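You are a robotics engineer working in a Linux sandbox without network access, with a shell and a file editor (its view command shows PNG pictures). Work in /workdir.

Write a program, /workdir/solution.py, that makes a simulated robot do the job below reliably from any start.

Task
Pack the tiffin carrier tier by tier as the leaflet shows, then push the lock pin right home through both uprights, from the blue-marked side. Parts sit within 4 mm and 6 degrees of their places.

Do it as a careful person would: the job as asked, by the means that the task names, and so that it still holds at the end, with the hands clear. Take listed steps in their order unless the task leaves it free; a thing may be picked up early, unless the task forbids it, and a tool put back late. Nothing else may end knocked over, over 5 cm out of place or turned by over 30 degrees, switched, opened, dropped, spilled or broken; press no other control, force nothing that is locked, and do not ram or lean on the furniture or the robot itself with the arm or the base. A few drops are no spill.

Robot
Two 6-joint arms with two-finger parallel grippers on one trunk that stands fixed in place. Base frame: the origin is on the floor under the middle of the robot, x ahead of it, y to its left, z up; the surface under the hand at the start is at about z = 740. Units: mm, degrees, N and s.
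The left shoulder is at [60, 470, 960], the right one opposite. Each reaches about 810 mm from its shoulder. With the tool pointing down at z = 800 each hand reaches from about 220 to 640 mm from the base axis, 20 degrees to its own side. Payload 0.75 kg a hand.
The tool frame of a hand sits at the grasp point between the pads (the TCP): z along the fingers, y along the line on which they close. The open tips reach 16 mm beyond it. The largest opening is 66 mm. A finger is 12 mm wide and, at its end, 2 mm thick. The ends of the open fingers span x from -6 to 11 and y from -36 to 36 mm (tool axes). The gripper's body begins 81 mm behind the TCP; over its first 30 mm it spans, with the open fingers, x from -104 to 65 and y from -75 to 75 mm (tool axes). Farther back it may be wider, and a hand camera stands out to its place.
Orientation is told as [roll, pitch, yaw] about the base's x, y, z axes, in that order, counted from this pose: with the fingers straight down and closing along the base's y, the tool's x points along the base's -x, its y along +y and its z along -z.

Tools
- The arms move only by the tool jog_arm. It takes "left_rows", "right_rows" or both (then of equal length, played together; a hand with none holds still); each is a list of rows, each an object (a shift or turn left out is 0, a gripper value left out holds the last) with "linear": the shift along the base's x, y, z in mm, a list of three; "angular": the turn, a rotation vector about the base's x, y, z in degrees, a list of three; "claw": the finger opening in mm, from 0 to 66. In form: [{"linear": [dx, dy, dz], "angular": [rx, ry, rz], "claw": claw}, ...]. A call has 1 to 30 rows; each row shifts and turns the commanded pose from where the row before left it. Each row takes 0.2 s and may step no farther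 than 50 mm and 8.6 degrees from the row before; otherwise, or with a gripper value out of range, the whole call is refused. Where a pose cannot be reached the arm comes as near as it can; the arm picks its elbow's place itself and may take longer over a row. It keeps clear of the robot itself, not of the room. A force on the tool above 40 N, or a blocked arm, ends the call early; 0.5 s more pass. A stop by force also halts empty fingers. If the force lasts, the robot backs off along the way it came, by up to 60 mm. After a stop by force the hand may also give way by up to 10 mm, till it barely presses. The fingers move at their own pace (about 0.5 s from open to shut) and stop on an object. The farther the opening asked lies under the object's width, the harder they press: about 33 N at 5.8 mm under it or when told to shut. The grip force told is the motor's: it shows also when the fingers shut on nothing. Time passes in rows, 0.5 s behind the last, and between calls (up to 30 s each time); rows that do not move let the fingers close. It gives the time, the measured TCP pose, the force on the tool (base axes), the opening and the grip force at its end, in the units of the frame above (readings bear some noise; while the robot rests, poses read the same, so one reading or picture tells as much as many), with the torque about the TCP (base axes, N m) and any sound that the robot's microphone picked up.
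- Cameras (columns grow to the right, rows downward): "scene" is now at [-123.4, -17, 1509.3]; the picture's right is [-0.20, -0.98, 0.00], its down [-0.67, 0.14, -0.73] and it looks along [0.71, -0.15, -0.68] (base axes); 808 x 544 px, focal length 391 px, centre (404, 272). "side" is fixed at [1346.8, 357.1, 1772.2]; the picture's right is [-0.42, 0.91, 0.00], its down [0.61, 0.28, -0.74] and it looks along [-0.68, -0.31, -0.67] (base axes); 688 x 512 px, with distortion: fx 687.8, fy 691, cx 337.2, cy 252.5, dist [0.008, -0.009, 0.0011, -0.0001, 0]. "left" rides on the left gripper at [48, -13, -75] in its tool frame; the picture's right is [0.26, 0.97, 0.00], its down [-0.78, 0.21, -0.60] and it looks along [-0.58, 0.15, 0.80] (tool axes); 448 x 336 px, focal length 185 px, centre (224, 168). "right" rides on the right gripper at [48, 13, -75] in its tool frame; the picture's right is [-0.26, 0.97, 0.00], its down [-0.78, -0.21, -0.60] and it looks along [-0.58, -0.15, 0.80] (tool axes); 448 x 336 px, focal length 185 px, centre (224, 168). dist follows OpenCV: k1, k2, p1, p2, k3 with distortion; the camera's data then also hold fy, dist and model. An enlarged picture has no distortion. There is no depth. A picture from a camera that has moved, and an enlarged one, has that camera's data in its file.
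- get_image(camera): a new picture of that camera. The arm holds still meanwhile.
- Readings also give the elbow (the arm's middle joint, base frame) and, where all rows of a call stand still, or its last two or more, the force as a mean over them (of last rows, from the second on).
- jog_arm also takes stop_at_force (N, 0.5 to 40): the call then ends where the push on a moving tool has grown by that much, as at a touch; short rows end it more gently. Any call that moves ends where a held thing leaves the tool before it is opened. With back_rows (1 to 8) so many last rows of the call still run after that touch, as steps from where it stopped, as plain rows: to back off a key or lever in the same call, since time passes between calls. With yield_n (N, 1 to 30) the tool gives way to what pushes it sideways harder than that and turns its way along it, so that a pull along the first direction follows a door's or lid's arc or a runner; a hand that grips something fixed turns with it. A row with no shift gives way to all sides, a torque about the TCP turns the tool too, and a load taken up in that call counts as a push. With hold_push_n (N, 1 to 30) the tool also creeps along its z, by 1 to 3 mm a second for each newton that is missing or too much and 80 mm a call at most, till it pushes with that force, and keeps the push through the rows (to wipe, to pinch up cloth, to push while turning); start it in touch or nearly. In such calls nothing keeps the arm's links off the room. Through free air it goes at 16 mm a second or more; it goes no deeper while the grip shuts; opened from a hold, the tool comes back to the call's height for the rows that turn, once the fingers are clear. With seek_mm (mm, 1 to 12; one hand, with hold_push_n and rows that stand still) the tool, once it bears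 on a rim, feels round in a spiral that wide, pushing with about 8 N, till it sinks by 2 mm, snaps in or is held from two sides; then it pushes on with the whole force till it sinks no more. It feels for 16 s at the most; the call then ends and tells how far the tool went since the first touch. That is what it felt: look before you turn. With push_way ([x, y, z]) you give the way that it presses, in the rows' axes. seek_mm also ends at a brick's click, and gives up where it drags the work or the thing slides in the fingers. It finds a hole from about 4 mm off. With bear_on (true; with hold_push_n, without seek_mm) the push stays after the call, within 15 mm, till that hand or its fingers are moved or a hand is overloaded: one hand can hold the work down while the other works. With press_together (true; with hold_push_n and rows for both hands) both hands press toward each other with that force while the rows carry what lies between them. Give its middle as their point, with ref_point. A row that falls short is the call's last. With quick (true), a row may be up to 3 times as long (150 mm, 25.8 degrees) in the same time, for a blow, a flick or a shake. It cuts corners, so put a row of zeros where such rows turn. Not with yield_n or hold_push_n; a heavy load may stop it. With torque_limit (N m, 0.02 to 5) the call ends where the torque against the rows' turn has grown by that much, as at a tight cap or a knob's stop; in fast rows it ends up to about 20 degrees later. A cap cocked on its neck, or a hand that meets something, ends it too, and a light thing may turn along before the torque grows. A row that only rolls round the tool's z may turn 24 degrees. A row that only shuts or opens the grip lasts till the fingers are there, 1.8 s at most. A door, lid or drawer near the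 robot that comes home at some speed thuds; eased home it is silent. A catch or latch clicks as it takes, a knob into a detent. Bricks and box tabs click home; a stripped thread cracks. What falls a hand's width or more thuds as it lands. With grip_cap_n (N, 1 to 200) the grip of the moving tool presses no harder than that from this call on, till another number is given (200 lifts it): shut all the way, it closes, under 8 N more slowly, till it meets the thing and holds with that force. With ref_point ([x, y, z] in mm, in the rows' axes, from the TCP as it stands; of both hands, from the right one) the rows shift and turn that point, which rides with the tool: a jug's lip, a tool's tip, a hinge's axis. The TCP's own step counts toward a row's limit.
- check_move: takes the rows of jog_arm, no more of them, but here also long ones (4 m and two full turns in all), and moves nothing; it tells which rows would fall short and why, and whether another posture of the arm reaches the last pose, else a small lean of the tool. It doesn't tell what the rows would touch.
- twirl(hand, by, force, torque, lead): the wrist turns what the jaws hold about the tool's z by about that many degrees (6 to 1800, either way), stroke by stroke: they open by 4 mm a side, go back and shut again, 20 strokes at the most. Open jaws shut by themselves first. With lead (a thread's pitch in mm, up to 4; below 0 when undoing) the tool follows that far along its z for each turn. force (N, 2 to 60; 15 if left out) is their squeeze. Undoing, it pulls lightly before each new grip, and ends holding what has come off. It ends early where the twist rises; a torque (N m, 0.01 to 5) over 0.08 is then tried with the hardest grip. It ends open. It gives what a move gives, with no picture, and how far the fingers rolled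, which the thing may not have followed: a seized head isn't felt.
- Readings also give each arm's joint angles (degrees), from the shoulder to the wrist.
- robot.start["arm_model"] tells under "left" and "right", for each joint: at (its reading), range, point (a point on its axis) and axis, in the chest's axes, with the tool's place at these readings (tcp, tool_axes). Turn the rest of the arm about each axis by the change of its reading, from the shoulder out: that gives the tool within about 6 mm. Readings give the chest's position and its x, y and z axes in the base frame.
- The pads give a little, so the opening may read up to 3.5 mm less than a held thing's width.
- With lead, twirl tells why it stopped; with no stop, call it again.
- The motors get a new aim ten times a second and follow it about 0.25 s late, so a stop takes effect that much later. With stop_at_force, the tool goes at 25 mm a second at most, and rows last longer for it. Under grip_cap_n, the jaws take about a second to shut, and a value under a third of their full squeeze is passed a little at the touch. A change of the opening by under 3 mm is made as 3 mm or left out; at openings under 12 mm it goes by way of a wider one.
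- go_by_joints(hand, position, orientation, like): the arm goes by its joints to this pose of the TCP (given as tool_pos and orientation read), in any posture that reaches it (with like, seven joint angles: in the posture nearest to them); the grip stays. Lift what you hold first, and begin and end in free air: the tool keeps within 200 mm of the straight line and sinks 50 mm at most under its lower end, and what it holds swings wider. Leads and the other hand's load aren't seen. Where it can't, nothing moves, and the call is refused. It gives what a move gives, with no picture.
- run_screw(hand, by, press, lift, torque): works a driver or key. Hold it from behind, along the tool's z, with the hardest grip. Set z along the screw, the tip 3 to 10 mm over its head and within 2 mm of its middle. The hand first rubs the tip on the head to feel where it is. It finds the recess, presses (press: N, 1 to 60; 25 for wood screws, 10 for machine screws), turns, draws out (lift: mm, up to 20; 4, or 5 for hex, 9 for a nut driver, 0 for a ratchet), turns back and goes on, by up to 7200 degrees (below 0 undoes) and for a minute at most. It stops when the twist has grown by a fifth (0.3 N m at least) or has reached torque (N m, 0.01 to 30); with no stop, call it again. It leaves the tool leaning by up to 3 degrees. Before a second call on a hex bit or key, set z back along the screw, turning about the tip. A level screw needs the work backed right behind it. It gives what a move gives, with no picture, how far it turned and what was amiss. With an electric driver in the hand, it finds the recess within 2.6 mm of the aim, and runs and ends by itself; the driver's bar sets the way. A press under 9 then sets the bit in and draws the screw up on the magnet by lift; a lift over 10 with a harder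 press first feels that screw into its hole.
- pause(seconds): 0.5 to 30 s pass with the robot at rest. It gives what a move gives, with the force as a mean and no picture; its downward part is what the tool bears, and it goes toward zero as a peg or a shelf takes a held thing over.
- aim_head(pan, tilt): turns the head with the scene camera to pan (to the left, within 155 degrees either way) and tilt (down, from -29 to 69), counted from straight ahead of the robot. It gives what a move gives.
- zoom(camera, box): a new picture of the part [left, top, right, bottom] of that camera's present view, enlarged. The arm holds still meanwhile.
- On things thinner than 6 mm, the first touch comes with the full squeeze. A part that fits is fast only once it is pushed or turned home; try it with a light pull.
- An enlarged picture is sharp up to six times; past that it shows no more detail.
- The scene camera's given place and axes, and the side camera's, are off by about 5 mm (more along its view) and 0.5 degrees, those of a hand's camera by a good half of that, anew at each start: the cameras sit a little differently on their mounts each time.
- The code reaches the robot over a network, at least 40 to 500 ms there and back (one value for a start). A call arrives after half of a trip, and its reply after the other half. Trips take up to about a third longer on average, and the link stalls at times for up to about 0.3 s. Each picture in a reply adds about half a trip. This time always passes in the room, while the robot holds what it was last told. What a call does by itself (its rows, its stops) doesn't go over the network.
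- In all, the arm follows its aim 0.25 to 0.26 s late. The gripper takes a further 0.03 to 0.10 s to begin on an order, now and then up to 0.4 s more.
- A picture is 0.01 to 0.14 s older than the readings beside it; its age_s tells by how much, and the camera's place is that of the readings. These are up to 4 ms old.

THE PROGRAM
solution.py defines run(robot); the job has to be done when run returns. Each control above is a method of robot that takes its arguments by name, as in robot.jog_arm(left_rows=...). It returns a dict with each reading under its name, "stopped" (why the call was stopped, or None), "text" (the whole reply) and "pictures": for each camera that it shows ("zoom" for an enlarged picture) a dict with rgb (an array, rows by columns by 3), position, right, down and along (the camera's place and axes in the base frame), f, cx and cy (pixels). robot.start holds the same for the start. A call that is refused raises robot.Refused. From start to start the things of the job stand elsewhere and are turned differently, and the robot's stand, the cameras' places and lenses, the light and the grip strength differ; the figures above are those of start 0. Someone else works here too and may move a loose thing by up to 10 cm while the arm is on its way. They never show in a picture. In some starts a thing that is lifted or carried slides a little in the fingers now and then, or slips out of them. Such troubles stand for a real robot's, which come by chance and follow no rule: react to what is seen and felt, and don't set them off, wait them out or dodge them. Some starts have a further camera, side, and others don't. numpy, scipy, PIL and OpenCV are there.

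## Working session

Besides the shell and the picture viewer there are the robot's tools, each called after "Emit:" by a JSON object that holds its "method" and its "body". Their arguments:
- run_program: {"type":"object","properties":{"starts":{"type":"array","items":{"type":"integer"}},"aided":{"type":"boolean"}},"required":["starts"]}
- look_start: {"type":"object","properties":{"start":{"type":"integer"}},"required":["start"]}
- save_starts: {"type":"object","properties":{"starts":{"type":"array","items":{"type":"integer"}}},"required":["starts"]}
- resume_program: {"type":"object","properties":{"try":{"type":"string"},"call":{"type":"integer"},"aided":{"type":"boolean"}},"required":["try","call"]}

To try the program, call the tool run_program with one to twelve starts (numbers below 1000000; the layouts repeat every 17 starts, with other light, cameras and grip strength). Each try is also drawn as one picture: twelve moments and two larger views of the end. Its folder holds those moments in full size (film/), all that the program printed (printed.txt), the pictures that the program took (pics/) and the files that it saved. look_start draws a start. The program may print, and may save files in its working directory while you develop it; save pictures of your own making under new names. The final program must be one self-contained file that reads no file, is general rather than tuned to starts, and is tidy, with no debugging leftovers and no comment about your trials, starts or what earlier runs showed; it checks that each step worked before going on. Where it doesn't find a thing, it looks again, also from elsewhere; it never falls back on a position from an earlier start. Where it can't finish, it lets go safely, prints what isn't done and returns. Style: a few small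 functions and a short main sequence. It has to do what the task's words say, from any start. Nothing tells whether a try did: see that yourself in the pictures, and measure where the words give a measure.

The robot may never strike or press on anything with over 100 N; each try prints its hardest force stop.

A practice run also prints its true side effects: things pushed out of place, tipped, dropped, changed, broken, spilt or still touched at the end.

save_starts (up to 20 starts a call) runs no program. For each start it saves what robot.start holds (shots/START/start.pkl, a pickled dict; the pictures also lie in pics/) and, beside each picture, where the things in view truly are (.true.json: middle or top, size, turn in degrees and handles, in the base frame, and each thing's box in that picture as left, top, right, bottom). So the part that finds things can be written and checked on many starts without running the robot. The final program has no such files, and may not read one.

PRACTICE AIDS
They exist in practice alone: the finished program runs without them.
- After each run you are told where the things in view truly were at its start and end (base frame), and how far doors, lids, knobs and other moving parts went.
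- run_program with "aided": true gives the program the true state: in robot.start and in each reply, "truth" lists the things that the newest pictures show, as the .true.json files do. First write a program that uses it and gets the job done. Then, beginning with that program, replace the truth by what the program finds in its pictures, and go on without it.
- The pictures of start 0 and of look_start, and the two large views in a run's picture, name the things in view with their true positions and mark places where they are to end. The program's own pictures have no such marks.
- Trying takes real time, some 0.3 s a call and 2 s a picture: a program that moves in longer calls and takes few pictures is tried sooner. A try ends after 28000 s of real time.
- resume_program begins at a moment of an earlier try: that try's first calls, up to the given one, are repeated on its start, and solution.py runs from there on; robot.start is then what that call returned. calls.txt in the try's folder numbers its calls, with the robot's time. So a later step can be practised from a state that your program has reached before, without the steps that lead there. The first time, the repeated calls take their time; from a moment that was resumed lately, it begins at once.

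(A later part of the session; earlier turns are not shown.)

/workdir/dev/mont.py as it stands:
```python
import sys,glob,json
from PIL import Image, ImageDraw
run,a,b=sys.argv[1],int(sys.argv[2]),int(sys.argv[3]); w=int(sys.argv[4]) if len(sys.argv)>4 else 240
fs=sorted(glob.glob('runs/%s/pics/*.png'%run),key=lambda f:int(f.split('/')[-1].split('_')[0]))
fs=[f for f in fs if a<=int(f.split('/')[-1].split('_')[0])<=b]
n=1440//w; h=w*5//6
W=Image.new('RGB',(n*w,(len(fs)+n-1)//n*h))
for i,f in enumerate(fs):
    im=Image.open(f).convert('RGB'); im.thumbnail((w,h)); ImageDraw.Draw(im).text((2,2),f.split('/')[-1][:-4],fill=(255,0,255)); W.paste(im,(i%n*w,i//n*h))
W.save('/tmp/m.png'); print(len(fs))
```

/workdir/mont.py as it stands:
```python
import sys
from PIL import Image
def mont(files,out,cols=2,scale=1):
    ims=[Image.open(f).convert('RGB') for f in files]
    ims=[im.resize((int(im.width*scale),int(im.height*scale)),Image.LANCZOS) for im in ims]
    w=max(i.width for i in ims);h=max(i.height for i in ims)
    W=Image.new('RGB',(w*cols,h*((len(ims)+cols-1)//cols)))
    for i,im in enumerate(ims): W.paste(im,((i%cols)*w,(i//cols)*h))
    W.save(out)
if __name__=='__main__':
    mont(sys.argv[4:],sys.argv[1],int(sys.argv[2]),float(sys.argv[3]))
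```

View /tmp/m.png

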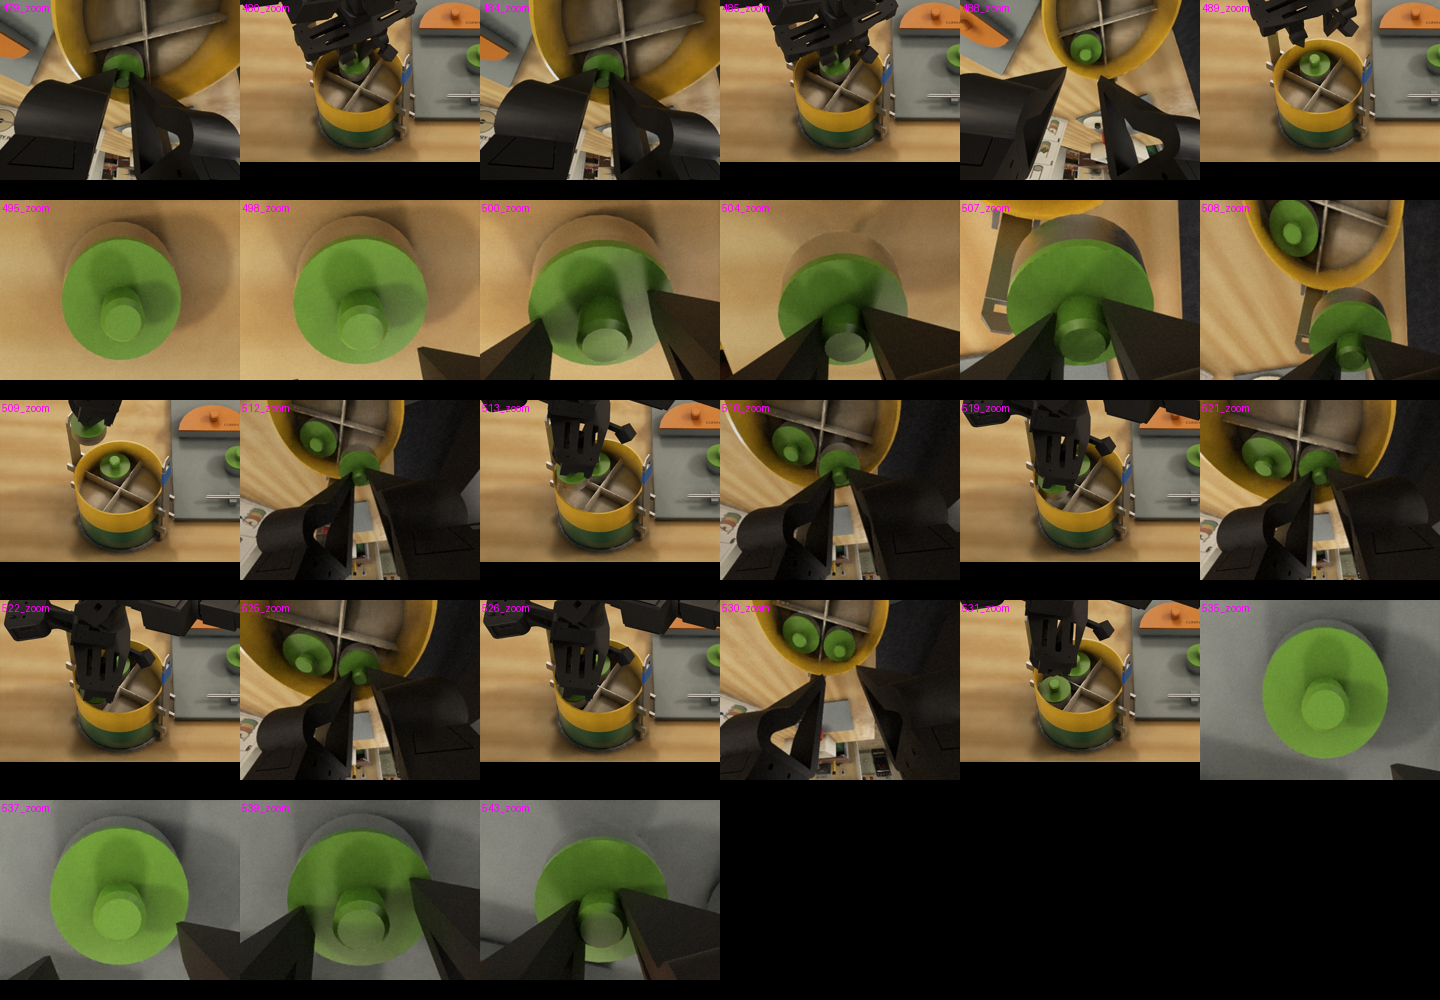

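```bash
cd /workdir && python3 dev/mont.py 053_start250 543 625; awk '$1>=488 && $1<=560' runs/053_start250/calls.txt | tail -3
```

```text
50
558 977.6 s zoom
559 977.8 s get_image
560 978.1 s zoom
```

View /tmp/m.png

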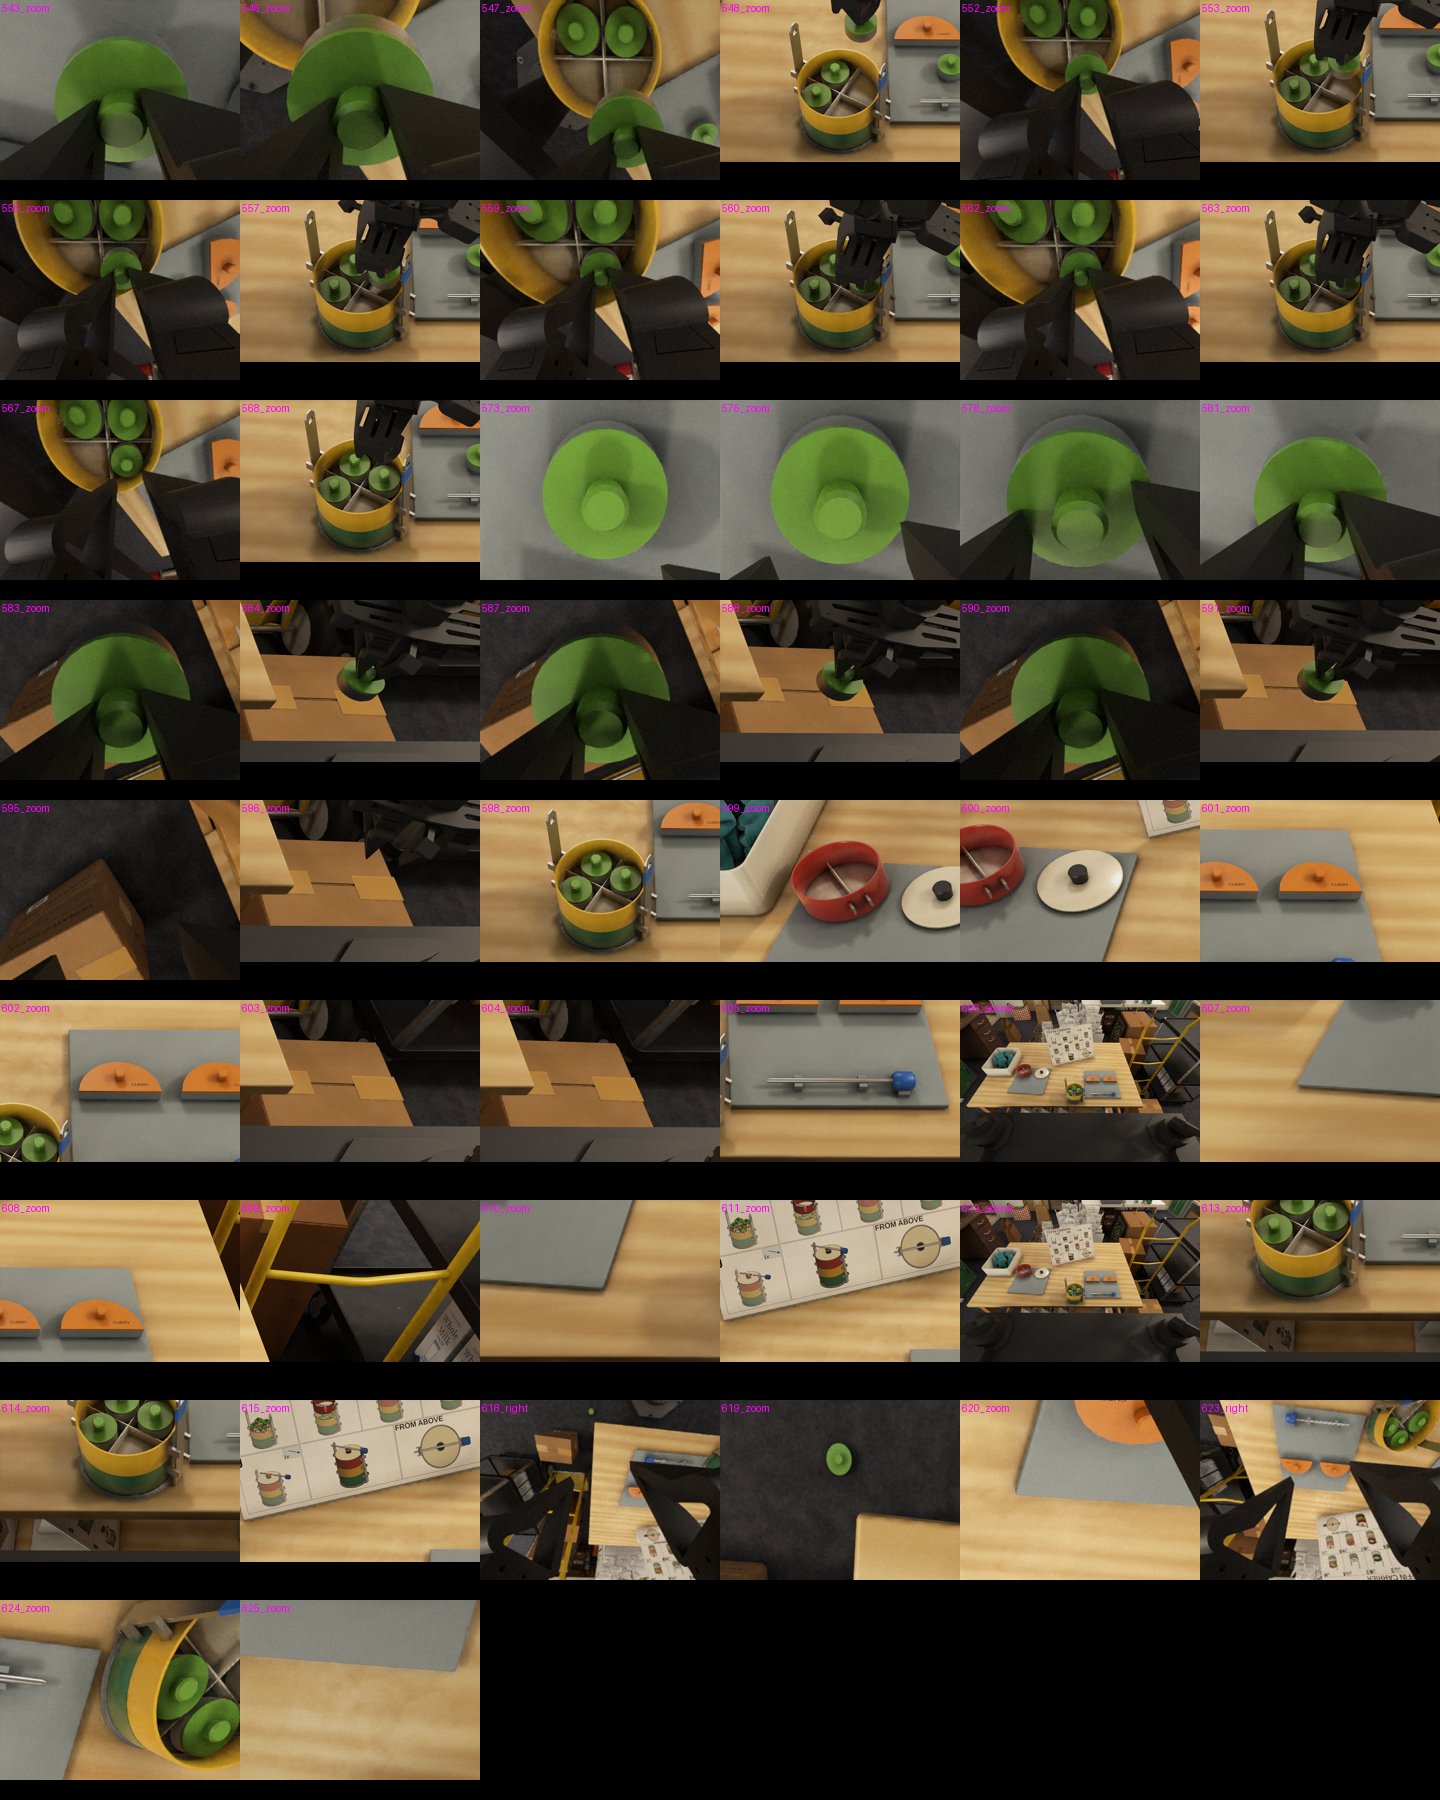

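```bash
cd /workdir && grep -n "^class \|^def " src/b_vision.py && sed -n '/^class TableView/,$p' src/b_vision.py
```

```text
12:def camera_pose(data):
19:class Picture:
95:def unhidden(picture, seen, blockers):
106:def visible(picture, shape, frame, blockers):
113:def miscoloured(picture, kind, frame, blockers):
125:def search(picture, points, tangents, start, spread):
142:def sweep(picture, kind, camera, place, rest, blockers):
166:def distinct(frames, count, shape):
177:def spin(picture, points, tangents, start, reach):
183:def refine(picture, points, tangents, frame, start, spread):
198:def fit_floor(shape, frame):
205:def fit_shape(picture, shape, start, spread, blockers, solid=True):
226:class TableView:
322:class Belief:
370:class Part:
class TableView:
    """A picture as the table would look from straight above, with the outlines of some known parts."""

    PITCH = 3.0
    GRID = np.dstack(np.meshgrid(np.arange(190, 961, PITCH), np.arange(-690, 691, PITCH), indexing='ij'))

    def __init__(self, picture, camera, parts):
        self.picture, self.camera = picture, camera
        self.outlines = {part: picture.outline(part.shape, inv(camera) @ part.pose()) for part in parts}
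        colours = self.sample(picture.rgb, 0)[(abs(self.GRID - (490, 0)) < (200, 500)).all(2)]
        colours = np.log(colours[colours.any(1)] + 8)
        warm_first = np.argsort(colours[:, 2] - colours[:, 0])
        self.wood = np.median(colours[warm_first[len(colours) // 7:len(colours) // 2]], axis=0)

    def sample(self, image, height):
        points = np.dstack([self.GRID, np.full(self.GRID.shape[:2], TABLE + height)])
        return self.picture.sample(image, apply(inv(self.camera), points))

    def covered(self, parts, height=0, margin=9):
        image = sum((self.outlines.get(part, 0) for part in parts), np.zeros(self.picture.rgb.shape[:2], np.uint8))
        return cv2.dilate(self.sample(image, height), np.ones((2 * int(margin / self.PITCH) + 1,) * 2)) > 0

    def colours(self, height):
        red, green, blue = np.moveaxis(np.log(self.sample(self.picture.rgb, height) + 8) - self.wood, 2, 0)
        return np.dstack([(red + green + blue) / 3, red - green, blue - green])

    def coloured(self, kind, raised):
        """Points on patches of the kind's colour."""
        height = kind.blob[1] + raised
        like = np.exp(-0.5 * (((self.colours(height) - kind.colour) / colour_slack(kind)) ** 2).sum(2))
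        return self.blobs(like, kind.blob[0], height)

    def strange(self, kind, earlier):
        """Points on patches of any colour that stand out from their surroundings and from an earlier view."""
        now = self.colours(kind.blob[1])
        around = cv2.medianBlur(np.uint8(np.clip(50 * now + 150, 0, 255)), 41) / 50 - 3
        stands_out, changed = (np.minimum(norm((now - other) * (1, 2, 2), axis=2) / 0.6, 1) ** 2
                               for other in (around, earlier.colours(kind.blob[1])))
        return self.blobs(stands_out * changed, *kind.blob)

    def blobs(self, like, radius, height):
        """The middles of patches of about that radius outside the known parts, the likeliest first."""
        like = like * ~self.covered(self.outlines, height, margin=3)
        near, far = (cv2.GaussianBlur(like, (0, 0), share * radius / self.PITCH) for share in (0.7, 1.3))
        score = near - far
        peaks = (score == cv2.dilate(score, np.ones((7, 7)))) & (score > 0.015) & (self.GRID[..., 0] < 800)
        for place in self.GRID[peaks][np.argsort(-score[peaks])]:
            for _ in range(3):
                weight = (like > 0.3) * (norm(self.GRID - place, axis=2) < 1.5 * radius) + 1e-9 * near
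                place = np.average(self.GRID, axis=(0, 1), weights=weight)
            yield np.r_[place, TABLE + height]

    def tones(self):
        """Brightness, red over green and blue over red on the table's plane."""
        light, red, blue = np.moveaxis(cv2.medianBlur(self.colours(0).astype(np.float32), 3), 2, 0)
        return light, red, blue - red

    def cells(self, points):
        index = np.round((points[..., :2] - self.GRID[0, 0]) / self.PITCH).astype(int)
        return tuple(np.moveaxis(np.clip(index, 0, np.array(self.GRID.shape[:2]) - 1), -1, 0))

    def room(self, lifted, points):
        """How far the bare table reaches around each grid point, without the lifted parts and up to the points."""
        light, red, cool = self.tones()
        bare = (light > -0.85) & (abs(red) < 0.25) & (cool > -0.43) & (cool < 0.32 + 0.3 * np.maximum(light, 0))
        bare &= cv2.morphologyEx(light, cv2.MORPH_GRADIENT, np.ones((3, 3))) < 0.3
        bare = cv2.medianBlur((bare | self.covered(lifted)).astype(np.uint8), 3)
        taken = np.zeros_like(bare)
        taken[self.cells(points)] = taken[[0, -1]] = taken[:, [0, -1]] = 1
        bare[cv2.dilate(taken, np.ones((5, 5))) > 0] = 0
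        return cv2.distanceTransform(bare, cv2.DIST_L2, 5) * self.PITCH

    def basket(self):
        """Points on a box around the teal cloth, big enough for the basket that it lies in."""
        _, red, blue = np.moveaxis(self.colours(70), 2, 0)
        teal = cv2.morphologyEx(np.uint8((red < -0.55) & (blue > 0.25)), cv2.MORPH_OPEN, np.ones((9, 9)))
        cloth = self.GRID[(teal > 0) & ~self.covered(self.outlines, 70)]
        if len(cloth) < 400:
            return np.zeros((0, 3))
        low, high = np.percentile(cloth, (1, 99), axis=0) + [(-60, -45), (60, 45)]
        return np.array(list(product(*np.linspace(low, high, 16).T, TABLE + np.array([40, 75, 110]))))

    def leaflet(self):
        """Points on a wall along the foot of the tall white things at the back."""
        light, _, cool = self.tones()
        white = np.uint8((light > -0.2) & (cool > 0.28) & (self.GRID[..., 0] > 640) & ~self.covered(self.outlines))
        for operation, size in ((cv2.MORPH_CLOSE, (3, 31)), (cv2.MORPH_OPEN, (15, 15))):
            white = cv2.morphologyEx(white, operation, np.ones(size))
        labels = cv2.connectedComponents(white)[1]
        tall = (np.isin(labels, labels[-30:]) & (labels > 0)).astype(np.uint8)
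        foot = self.GRID[tall > cv2.erode(tall, np.ones((3, 3)))][::4]
        return np.array([(*place, TABLE + z) for place in foot for z in range(20, 261, 30)]).reshape(-1, 3)


# ----------------------------------------------------------------- estimation

class Belief:
    """A Kalman filter over small corrections, six numbers to a key."""

    def __init__(self):
        self.slots, self.mean, self.cov = {}, np.zeros(0), np.zeros((0, 0))

    def __getitem__(self, key):
        return self.mean[self.slots[key]]

    def reset(self, key, spread):
        if key not in self.slots:
            self.slots[key] = slice(len(self.mean), len(self.mean) + 6)
            self.mean, self.cov = np.pad(self.mean, (0, 6)), np.pad(self.cov, (0, 6))
        self.drift(key, spread, keep=0)

    def drift(self, key, spread, keep=1.0):
        slot = self.slots[key]
        self.mean[slot] *= keep
        self.cov[slot] *= keep
        self.cov[:, slot] *= keep
        self.cov[slot, slot] += np.diag(np.square(spread))

    def slope(self, predict, keys):
        """How the predicted pose changes with each number of the state."""
        middle, slope = predict(), np.zeros((6, len(self.mean)))
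        for key in set(keys):
            for i in range(self.slots[key].start, self.slots[key].stop):
                self.mean[i] += 0.01
                slope[:, i] = twist(middle, predict()) / 0.01
                self.mean[i] -= 0.01
        return slope

    def spread(self, predict, keys):
        slope = self.slope(predict, keys)
        return slope @ self.cov @ slope.T

    def update(self, predict, keys, fit):
        """Take in a fit of the predicted pose."""
        weight, prior = fit.weight, self.mean.copy()
        for _ in range(2):
            slope = self.slope(predict, keys)
            gain = self.cov @ slope.T @ inv(np.eye(6) + weight @ slope @ self.cov @ slope.T)
            miss = slope @ (self.mean - prior) - twist(fit.pose, predict())
            self.mean = prior + gain @ (weight @ miss + fit.pull)
        self.cov = self.cov - gain @ weight @ slope @ self.cov
        self.cov = (self.cov + self.cov.T) / 2


class Part:
    """A part that lies loose (no holder), is in a hand, or is packed on another part."""

    def __init__(self, kind, belief):
        self.kind, self.shape, self.belief = kind, kind.shape, belief
        self.holder, self.anchor, self.known = None, np.eye(4), False
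        self.fallen, self.held_width, self.moves = False, 0, 0

    def set(self, frame, spread, holder=None):
        self.holder, self.known = holder, True
        self.anchor = inv(holder.pose()) @ frame if holder else frame
        self.belief.reset(self, spread * self.kind.freedom)
        if not holder:
            self.fallen = bool(self.kind.falls and lean(frame) > FALLEN_LEAN)

    def foot(self):
        """The point under the part's origin at the height of its lowest corner."""
        return np.r_[position(self.pose())[:2], apply(self.pose(), self.shape.corners)[:, 2].min()]

    def lose(self):
        self.holder, self.known = None, False

    def loosen(self, shift, turn):
        self.belief.drift(self, np.repeat((shift, turn), 3) * self.freedom())

    def root(self):
        """The part that this one is packed into in the end, or itself."""
        return self.holder.root() if isinstance(self.holder, Part) else self

    def freedom(self):
        """A frame that stands flat on the table stays so, with all that is packed into it."""
        root = self.root()
        return self.kind.freedom * (FLAT if root.kind is FRAME and not root.holder and lean(root.pose()) < 2 else ANY)

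    def pose(self):
        frame = self.anchor @ pose(*self.belief[self])
        return self.holder.pose() @ frame if self.holder else frame

    def keys(self):
        return [self] + (self.holder.keys() if self.holder else [])
```

```bash
cd /workdir && ls dev shots | head -120 | tr '\n' ' '; cat dev/hook.py; cat build.sh
```

```text
dev: acc.py an1.py an2.py an3.py an4.py an5.py an6.py an7.py an8.py ba.py ba2.py base.py blind.py blobb.py blue.py cellio.py cellplan.py check.py col.py col0.py col2.py col3.pkl col3.py col4.py col5.py drift.py e1.py e2.py e3.py e4.py e5.py e6.py e7.py ed.py f1.py fake.py far.py far2.py feat.py findb.py findv.py fing.py first.py first2.py g1.py g2.py g3.py g4.py hook.py jumps.py lay.py lid2.py lid3.py m1.py mont.py moved.py pin.py pin2.py pin3.py plan1.py plan2.py plan3.py plot.py r1.py r2.py r3.py r4.py rep.py right.py room.py s.sh scale.py scores.py servo.py shapefit.py slide.py stop_green.py strange.py stretch.py sum.py t1.py topple.py unused.py vis.py  shots: 0 1 10 11 12 13 14 15 16 2 3 4 5 6 7 8 9 

# ---- development logging
import time as _time, traceback as _tb, pickle as _pk, builtins as _bi
np.set_printoptions(precision=1,suppress=True,linewidth=220)
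_L=open('log.txt','w'); _S=dict(n=0,truth={},pic=None,t=0,data=None,cell=None,fits=[],draw=[])
def _log(*a): _bi.print('%3d %4.0f'%(_S['n'],_S['t']),*a,file=_L,flush=True)
def print(*a): _log('PRINT',*a); _bi.print(_S['n'],*a)
_N={'frame':'tiffin frame','lid':'tiffin lid'}
def _true(part):
    T=part.pose(); k=part.kind; c=T@np.r_[{'frame':(0,0,89.5),'lid':(0,0,13),'rice box':(0,3.1,17),'curry box':(0,3.1,17),'chutney pot':(0,0,17),'lock pin':(78,0,0)}.get(k.name,(0,0,24)),1]
    ts=_S['truth'].get(_N.get(k.name,k.name))
    if not ts: return 'at %s h%.0f l%.0f'%(position(T),heading(T),lean(T))
    t=min(ts,key=lambda t:norm(t['centre']-c[:3])); m=180 if 'tier' in k.name else 360
    return 'err %s h%.1f l%.1f/%d'%(c[:3]-t['centre'],((heading(T)-t['yaw']+m/2)%m-m/2)*(k.turn>1),lean(T),t['tilt'])
def _flush():
    if _S['data'] is None: return
    im=_S['data']['rgb'].astype(float); im=np.ascontiguousarray((np.clip(im/max(np.percentile(im,98),1),0,1)**.8*255).astype(np.uint8))
    if _S['draw']:
        for u,ok in _S['draw']:
            for p in u-.5: cv2.circle(im,tuple(int(v) for v in np.round(p*16)),14,(255,0,255) if ok else (0,255,255),-1,cv2.LINE_AA,4)
        cv2.putText(im,str(_S['pic']),(4,18),0,.6,(255,255,0),2); cv2.imwrite('o%04d.jpg'%_S['pic'],im[...,::-1],[1,80])
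    _S['draw']=[]; _S['data']=None
class _Robot:
    def __init__(s,r): s.r=r; s.start=r.start; s.Refused=r.Refused
    def __getattr__(s,name):
        def f(**k):
            r=getattr(s.r,name)(**k); _S['n']+=1; _S['t']=r.get('t',_S['t'])
            if r.get('truth'):
                d={}
                for t in r['truth']: d.setdefault(t['name'],[]).append(t)
                _S['truth'].update(d)
            if r['pictures'] and name in('zoom','get_image'):
                _flush(); _S['data']=list(r['pictures'].values())[0]; _S['pic']=_S['n']
            if name=='jog_arm':
                ex=[l for l in r['text'].split('\n') if not l.startswith(('left_','right_','chest','head','t:','left j','right j','taken'))]
                if ex: _log('TEXT',ex)
                h='left' if 'left_rows' in k else 'right'; _S['F']=r[h+'_force']
            return r
        return f
def _wrap(obj,name,before=None,after=None):
    f=obj[name] if isinstance(obj,dict) else getattr(obj,name)
    def g(*a,**k):
        if before: before(*a,**k)
        r=f(*a,**k)
        if after: after(r,*a,**k)
        return r
    obj.__setitem__(name,g) if isinstance(obj,dict) else setattr(obj,name,g)
_G=globals()
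_fs=fit_shape
def fit_shape(picture,shape,start,spread,blockers,solid=True):
    r=_fs(picture,shape,start,spread,blockers,solid)
    _S['fits'].append((r,picture,shape,start,spread,blockers,solid)); return r
def _show(tag,ok,part=None,camera=None):
    F=_S['fits']; _S['fits']=[]
    if not F: return
    r,pic,shape,start,spread,blockers,solid=max(F,key=lambda f:f[0].score)
    P,_=visible(pic,shape,r.pose,blockers+[(shape,r.pose)]*solid); _S['draw'].append((pic.project(apply(r.pose,P)),ok))
    _log('  ',tag,ok,'sc',' '.join('%.2f'%x for x in sorted([f[0].score for f in F])[::-1][:3]),'n',r.count,'d',twist(start,r.pose),_true(part) if part else '')
    names={id(k.shape):k.name for k in KINDS}
    _REC.append(dict(pic=_S['pic'],tag=tag,ok=ok,kind=names.get(id(shape)),start=start,spread=spread,pose=r.pose,score=r.score,blockers=[(names.get(id(s)) or s.tag,T) for s,T in blockers],truth=dict(_S['truth']),cam=camera.pose() if camera else None,f=pic.focal,c=pic.centre))
_REC=[]
_hs=hand_shape
def hand_shape(o,f=False):
    s=_hs(o,f); s.tag=(o,f); return s
forearm_shape().tag='forearm'
def _dump(cell,name):
    st=dict(stock=[(p.known,p.known and p.pose(),p.holder and (p.holder.hand if isinstance(p.holder,Arm) else cell.stock.index(p.holder)),p.moves) for p in cell.stock],fences=cell.fences,
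        arms=[(a.joints,a.opening,[cell.belief[k].copy() for k in a.keys()]) for a in cell.arms],view=cell.view and (cell.view.picture.rgb.astype(np.uint8),cell.view.picture.focal,cell.view.picture.centre,cell.view.camera,{cell.stock.index(p):np.packbits(o) for p,o in cell.view.outlines.items()}))
    _pk.dump(st,open(name,'wb'))
_wrap(Cell,'measure',after=lambda r,s,c,p,part:_show('%s/%s'%(c.name,part.kind.name),r,part,c))
_wrap(Cell,'find',after=lambda r,s,c,part,places,*a:_show('find %s %s %s x%d'%(c.name,part.kind.name,places[0],len(places)),bool(r),part if r else None,c))
_wrap(Cell,'calibrate',after=lambda r,s,arm:_show('fingers',arm.calibrated))
_wrap(Cell,'__init__',after=lambda r,s,robot:_S.update(cell=s))
_wrap(Cell,'survey',after=lambda r,s:(_log('SURVEY missing',[p.kind.name for p in s.stock if not p.known],'fences',len(s.fences)),_dump(s,'cell%04d.pkl'%_S['n'])))
_wrap(Arm,'follow',after=lambda r,s,path,free=True:_log(' move',s.hand,len(path),'to',position(s.pose()),'miss',position(s.pose())-position(s.pose_at(path[-1])),twist(s.pose_at(path[-1]),s.pose())[3:],'q',s.joints.round(),'F',_S['F'],'o',s.opening))
_SERVO=[]
_wrap(Arm,'follow',before=lambda s,path,free=True:_S.update(b=dict(j0=s.joints.copy(),way0=s.way.copy(),trim0=s.trim.copy())),after=lambda r,s,path,free=True:_SERVO.append(dict(_S['b'],n=_S['n'],hand=s.hand,path=np.array(path),free=free,j1=s.joints.copy(),way1=s.way.copy(),aim=joints_for(s.shoulder,s.aim),held=(_S['cell'].held(s) or None) and _S['cell'].held(s).kind.name,F=_S['F'])))
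_wrap(Arm,'claw',after=lambda r,s,o:_log(' claw',o,s.opening))
def _pl(p): return p and ('%.1f'%p.cost,p.part.kind.name,p.arm.hand,'lean %.0f'%(180-lean(p.grip.tool)),p.grip.width,position(p.part.pose()),position(seat_pose(p.seat,p.part)),'%.0f'%heading(seat_pose(p.seat,p.part)),'in' if p.seat.holder else 'table %.1f'%p.seat.cost)
_wrap(_G,'choose',after=lambda p,cell,parts,seats,*a,**k:_log('  choose',parts[0].kind.name,len(seats),_pl(p),k or ''))
_wrap(_G,'next_plan',before=lambda *a:_S.update(c0=_time.process_time()),after=lambda p,cell,kind:(_log('PLAN',_pl(p),'cpu %.0f'%(_time.process_time()-_S['c0'])),(not p or p.cost>5) and _dump(cell,'cell%04d.pkl'%_S['n'])))
_wrap(_G,'tightness',after=lambda r,*a:_log('  tight %.0f'%r))
_wrap(_G,'seated',after=lambda r,part,seat,**k:_log('SEATED' if k['sideways']<6 else 'seated',part.kind.name,r,twist(seat_pose(seat,part),part.pose()),'TRUE',[(t['centre'],t['yaw'],t['tilt'],t['foot_top_z']) for n in ('tiffin frame',_N.get(part.kind.name,part.kind.name)) for t in _S['truth'].get(n,[]) if norm(t['centre'][:2]-position(part.pose())[:2])<90]))
for _n in('pick','put_in','set_down','let_go','regroup','park','line_up','unload','search_for'): _wrap(_G,_n,before=lambda *a,_n=_n,**k:_log(_n.upper(),*[x.kind.name if isinstance(x,Part) else x for x in a if isinstance(x,(Part,int,float))]))
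_run=run
def run(robot):
    t0=_time.time(); c0=_time.process_time()
    try: _run(_Robot(robot))
    except BaseException:
        _log(_tb.format_exc()); _bi.print(_tb.format_exc()[-120:])
    _flush(); _pk.dump(_REC,open('rec.pkl','wb')); _pk.dump(_SERVO,open('servo.pkl','wb')); _log('END real %.0f cpu %.0f'%(_time.time()-t0,_time.process_time()-c0))
_wrap(_G,'orient',before=lambda *a:_log('ORIENT'))
_wrap(Cell,'find_swung',after=lambda r,s,p:_log('PRINT find_swung',r,_true(p)))
#!/bin/sh
cd /workdir; cat src/[a-e]_*.py > core.py
if [ "$1" = final ]; then cp core.py solution.py; else cat core.py dev/hook.py $1 > solution.py; fi
python3 -m py_compile solution.py && wc -l core.py
```

```bash
cd /workdir && cat dev/room.py; sed -n 1,125p src/b_vision.py; ls runs | wc -l; du -sh runs; df -h . | tail -1
```

```text
import sys; sys.path.insert(0,'/workdir/dev')
from rep import *
from mont import mont
out=[]
for run in sys.argv[1:]:
    if run.isdigit(): f='/workdir/shots/%s/pics/000_scene.png'%run
    else: f=sorted(glob.glob('/workdir/runs/'+run+'/pics/*_scene.png'))[:3][-1]
    d=json.load(open(f[:-4]+'.json')); d['rgb']=np.array(Image.open(f).convert('RGB'))
    v=TableView(Picture(d),camera_pose(d),[]); room=v.room([],np.zeros((0,3)))
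    im=v.sample(v.picture.rgb,0).clip(0,255).astype(np.uint8).copy()
    im[room<=0]=im[room<=0]//2+np.array([0,0,100],np.uint8); im[(abs(room-70)<2)]=(255,0,0)
    for p in np.vstack([v.leaflet(),v.basket()]): cv2.circle(im,(int((p[1]+690)/3),int((p[0]-190)/3)),1,(0,255,0),-1)
    im=np.ascontiguousarray(im[:220,30:-30][::-1,::-1]); cv2.putText(im,run[-9:],(3,14),0,.5,(255,255,255))
    o='/tmp/r%d.png'%len(out); Image.fromarray(im).save(o); out.append(o)
mont(out,'/tmp/a.png',4,1.15)


# --------------------------------------------------------------------- vision

Fit = namedtuple('Fit', 'pose score count weight pull')
CHANNELS = np.float32([[1 / 3, 1 / 3, 1 / 3], [0.9, -0.9, 0], [0.45, 0.45, -0.9]]).T
RANDOM = np.random.default_rng(0)
SWEEP_CELL = 4.0
FAIR_FIT, GOOD_FIT, SURE_FIT = 0.46, 0.56, 0.68


def camera_pose(data):
    left, _, right = np.linalg.svd(np.c_[data['right'], data['down'], data['along']])
    out = pose(*data['position'])
    out[:3, :3] = left @ right
    return out


class Picture:
    """A picture with its contrast-normalised gradients. Points are given in the camera's frame."""

    def __init__(self, data):
        self.rgb = np.asarray(data['rgb'], np.float32)
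        self.focal, self.centre = data['f'], np.array([data['cx'], data['cy']])
        self.size = np.array(self.rgb.shape[1::-1])
        image = cv2.GaussianBlur(self.rgb, (0, 0), 1.0) @ CHANNELS
        level = 8 * (cv2.GaussianBlur(image[..., 0], (0, 0), 5) + 0.3 * image[..., 0].mean() + 1)[..., None]
        self.gradient = cv2.Sobel(image, -1, 1, 0) / level, cv2.Sobel(image, -1, 0, 1) / level
        self.pyramid, self.fingers = [], np.zeros(self.rgb.shape[:2], np.uint8)

    def project(self, points):
        return points[..., :2] / np.maximum(points[..., 2:], 1) * self.focal + self.centre

    def sample(self, image, points):
        """An image of this picture's size, read where the points show; zero outside."""
        return cv2.remap(image, (self.project(points) - 0.5).astype(np.float32), None, cv2.INTER_LINEAR)

    def outline(self, shape, frame):
        image = np.zeros(self.rgb.shape[:2], np.uint8)
        for block in shape.blocks:
            pixels = np.clip(self.project(apply(frame, block)), -9000, 9000).astype(np.int32)
            cv2.fillConvexPoly(image, cv2.convexHull(pixels), 1)
        return image

    def across(self, frame, points, tangents):
        """The pixels of edge samples and the edge normals there."""
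        pixels = self.project(apply(frame, points))
        along = self.project(apply(frame, points + 0.1 * tangents)) - pixels
        return pixels, along[..., ::-1] * (-1, 1) / (norm(along, axis=-1, keepdims=True) + 1e-9)

    def edge_map(self, level):
        """Edge evidence in eight directions, at the size halved so many times. The fingers' edges are left out."""
        if not self.pyramid:
            angles = np.arange(8, dtype=np.float32) * np.pi / 8
            slopes = np.dstack([norm(self.gradient[0] * np.cos(a) + self.gradient[1] * np.sin(a), axis=2)
                                for a in angles])
            top = slopes.max(2, keepdims=True)
            sharp = np.maximum(top - 0.9 * cv2.GaussianBlur(top, (0, 0), 2)[..., None], 0)
            evidence = (slopes / (top + 1e-6)) ** 8 * sharp ** 2 / (sharp ** 2 + 0.008 ** 2)
            evidence[cv2.dilate(self.fingers, np.ones((9, 9))) > 0] = 0
            for _ in range(5):
                near, far = (cv2.GaussianBlur(evidence, (0, 0), blur) for blur in (1.2, 4))
                self.pyramid.append(near - 0.6 * far)
                evidence = cv2.pyrDown(evidence)
        return self.pyramid[level]

    def evidence(self, pixels, normals, level, reach=0):
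        """How well a set of samples lies on edges; with a reach, for each shift by up to so many cells."""
        edges = self.edge_map(level)
        column, row = np.moveaxis(np.clip(pixels / 2 ** level, 0, np.array(edges.shape[1::-1]) - 1).astype(int), -1, 0)
        direction = np.round(np.arctan2(normals[..., 1], normals[..., 0]) * 8 / np.pi).astype(int) % 8
        if not reach:
            return edges[row, column, direction].mean(-1)
        padded = np.pad(np.moveaxis(edges, 2, 0), ((0, 0), (reach, reach), (reach, reach)))
        return sliding_window_view(padded, (2 * reach + 1,) * 2, (1, 2))[direction, row, column].mean(-3)

    def nearest_edges(self, pixels, normals, reach):
        """How far along each normal an edge lies, and how well it agrees (0 to 1)."""
        steps = np.arange(-int(2.5 * reach + 2), int(2.5 * reach + 2) + 1)
        slope = 0
        for aside in (-2, 0, 2):
            row = pixels + aside * normals[:, ::-1] * (1, -1) - 0.5
            grid = (row[:, None] + steps[:, None] * normals[:, None]).astype(np.float32)
            for gradient, part in zip(self.gradient, normals.T):
                slope = slope + cv2.remap(gradient, grid, None, cv2.INTER_LINEAR) * part[:, None, None] / 3
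        slope = norm(slope, axis=2)
        before, here, after = slope[:, :-2], slope[:, 1:-1], slope[:, 2:]
        offset = steps[1:-1] + np.clip(0.5 * (before - after) / (before - 2 * here + after - 1e-9), -0.5, 0.5)
        weight = (here >= before) * (here > after) * here ** 2 / (here ** 2 + 0.02 ** 2)
        weight *= np.exp(-0.5 * (offset / reach) ** 2)
        best = np.arange(len(pixels)), weight.argmax(1)
        return offset[best], weight[best]


def unhidden(picture, seen, blockers):
    """Which of these points show in the picture; blockers are pairs of shape and pose."""
    pixels = picture.project(seen)
    shown = np.flatnonzero((seen[:, 2] > 15) & (pixels > 3).all(1) & (pixels < picture.size - 3).all(1))
    for blocker, place in blockers:
        rays = seen[shown] / norm(seen[shown], axis=1, keepdims=True)
        if (norm(np.cross(rays, position(place)), axis=1) < blocker.size).any():
            shown = shown[~blocker.hides(apply(inv(place), seen[shown]), position(inv(place)))]
    return shown


def visible(picture, shape, frame, blockers):
    """The edge samples of a shape that show in the picture."""
    points = shape.edges(position(inv(frame)))
    shown = unhidden(picture, apply(frame, points), blockers)
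    return points[shown], shape.tangents[shown]


def miscoloured(picture, kind, frame, blockers):
    """Whether a tier or a box shows enough of its paint to tell that it is another kind of the same shape."""
    seen = apply(frame, kind.shape.paint)
    seen = seen[unhidden(picture, seen, blockers + [(kind.shape, frame)])]
    if len(seen) < 12:
        return False
    red, green, blue = np.log(picture.sample(picture.rgb, seen[None])[0] + 8).T
    tints, rivals = np.c_[red - green, blue - green] - TABLE_TINT, TIERS if kind in TIERS else (RICE, CURRY)
    votes = np.argmin([norm((tints - rival.colour[1:]) / colour_slack(rival)[1:], axis=1) for rival in rivals], axis=0)
    return np.mean(votes == rivals.index(kind)) < 0.4


def search(picture, points, tangents, start, spread):
265
37G	runs
/dev/vda        252G   39G   43G  48% /
```

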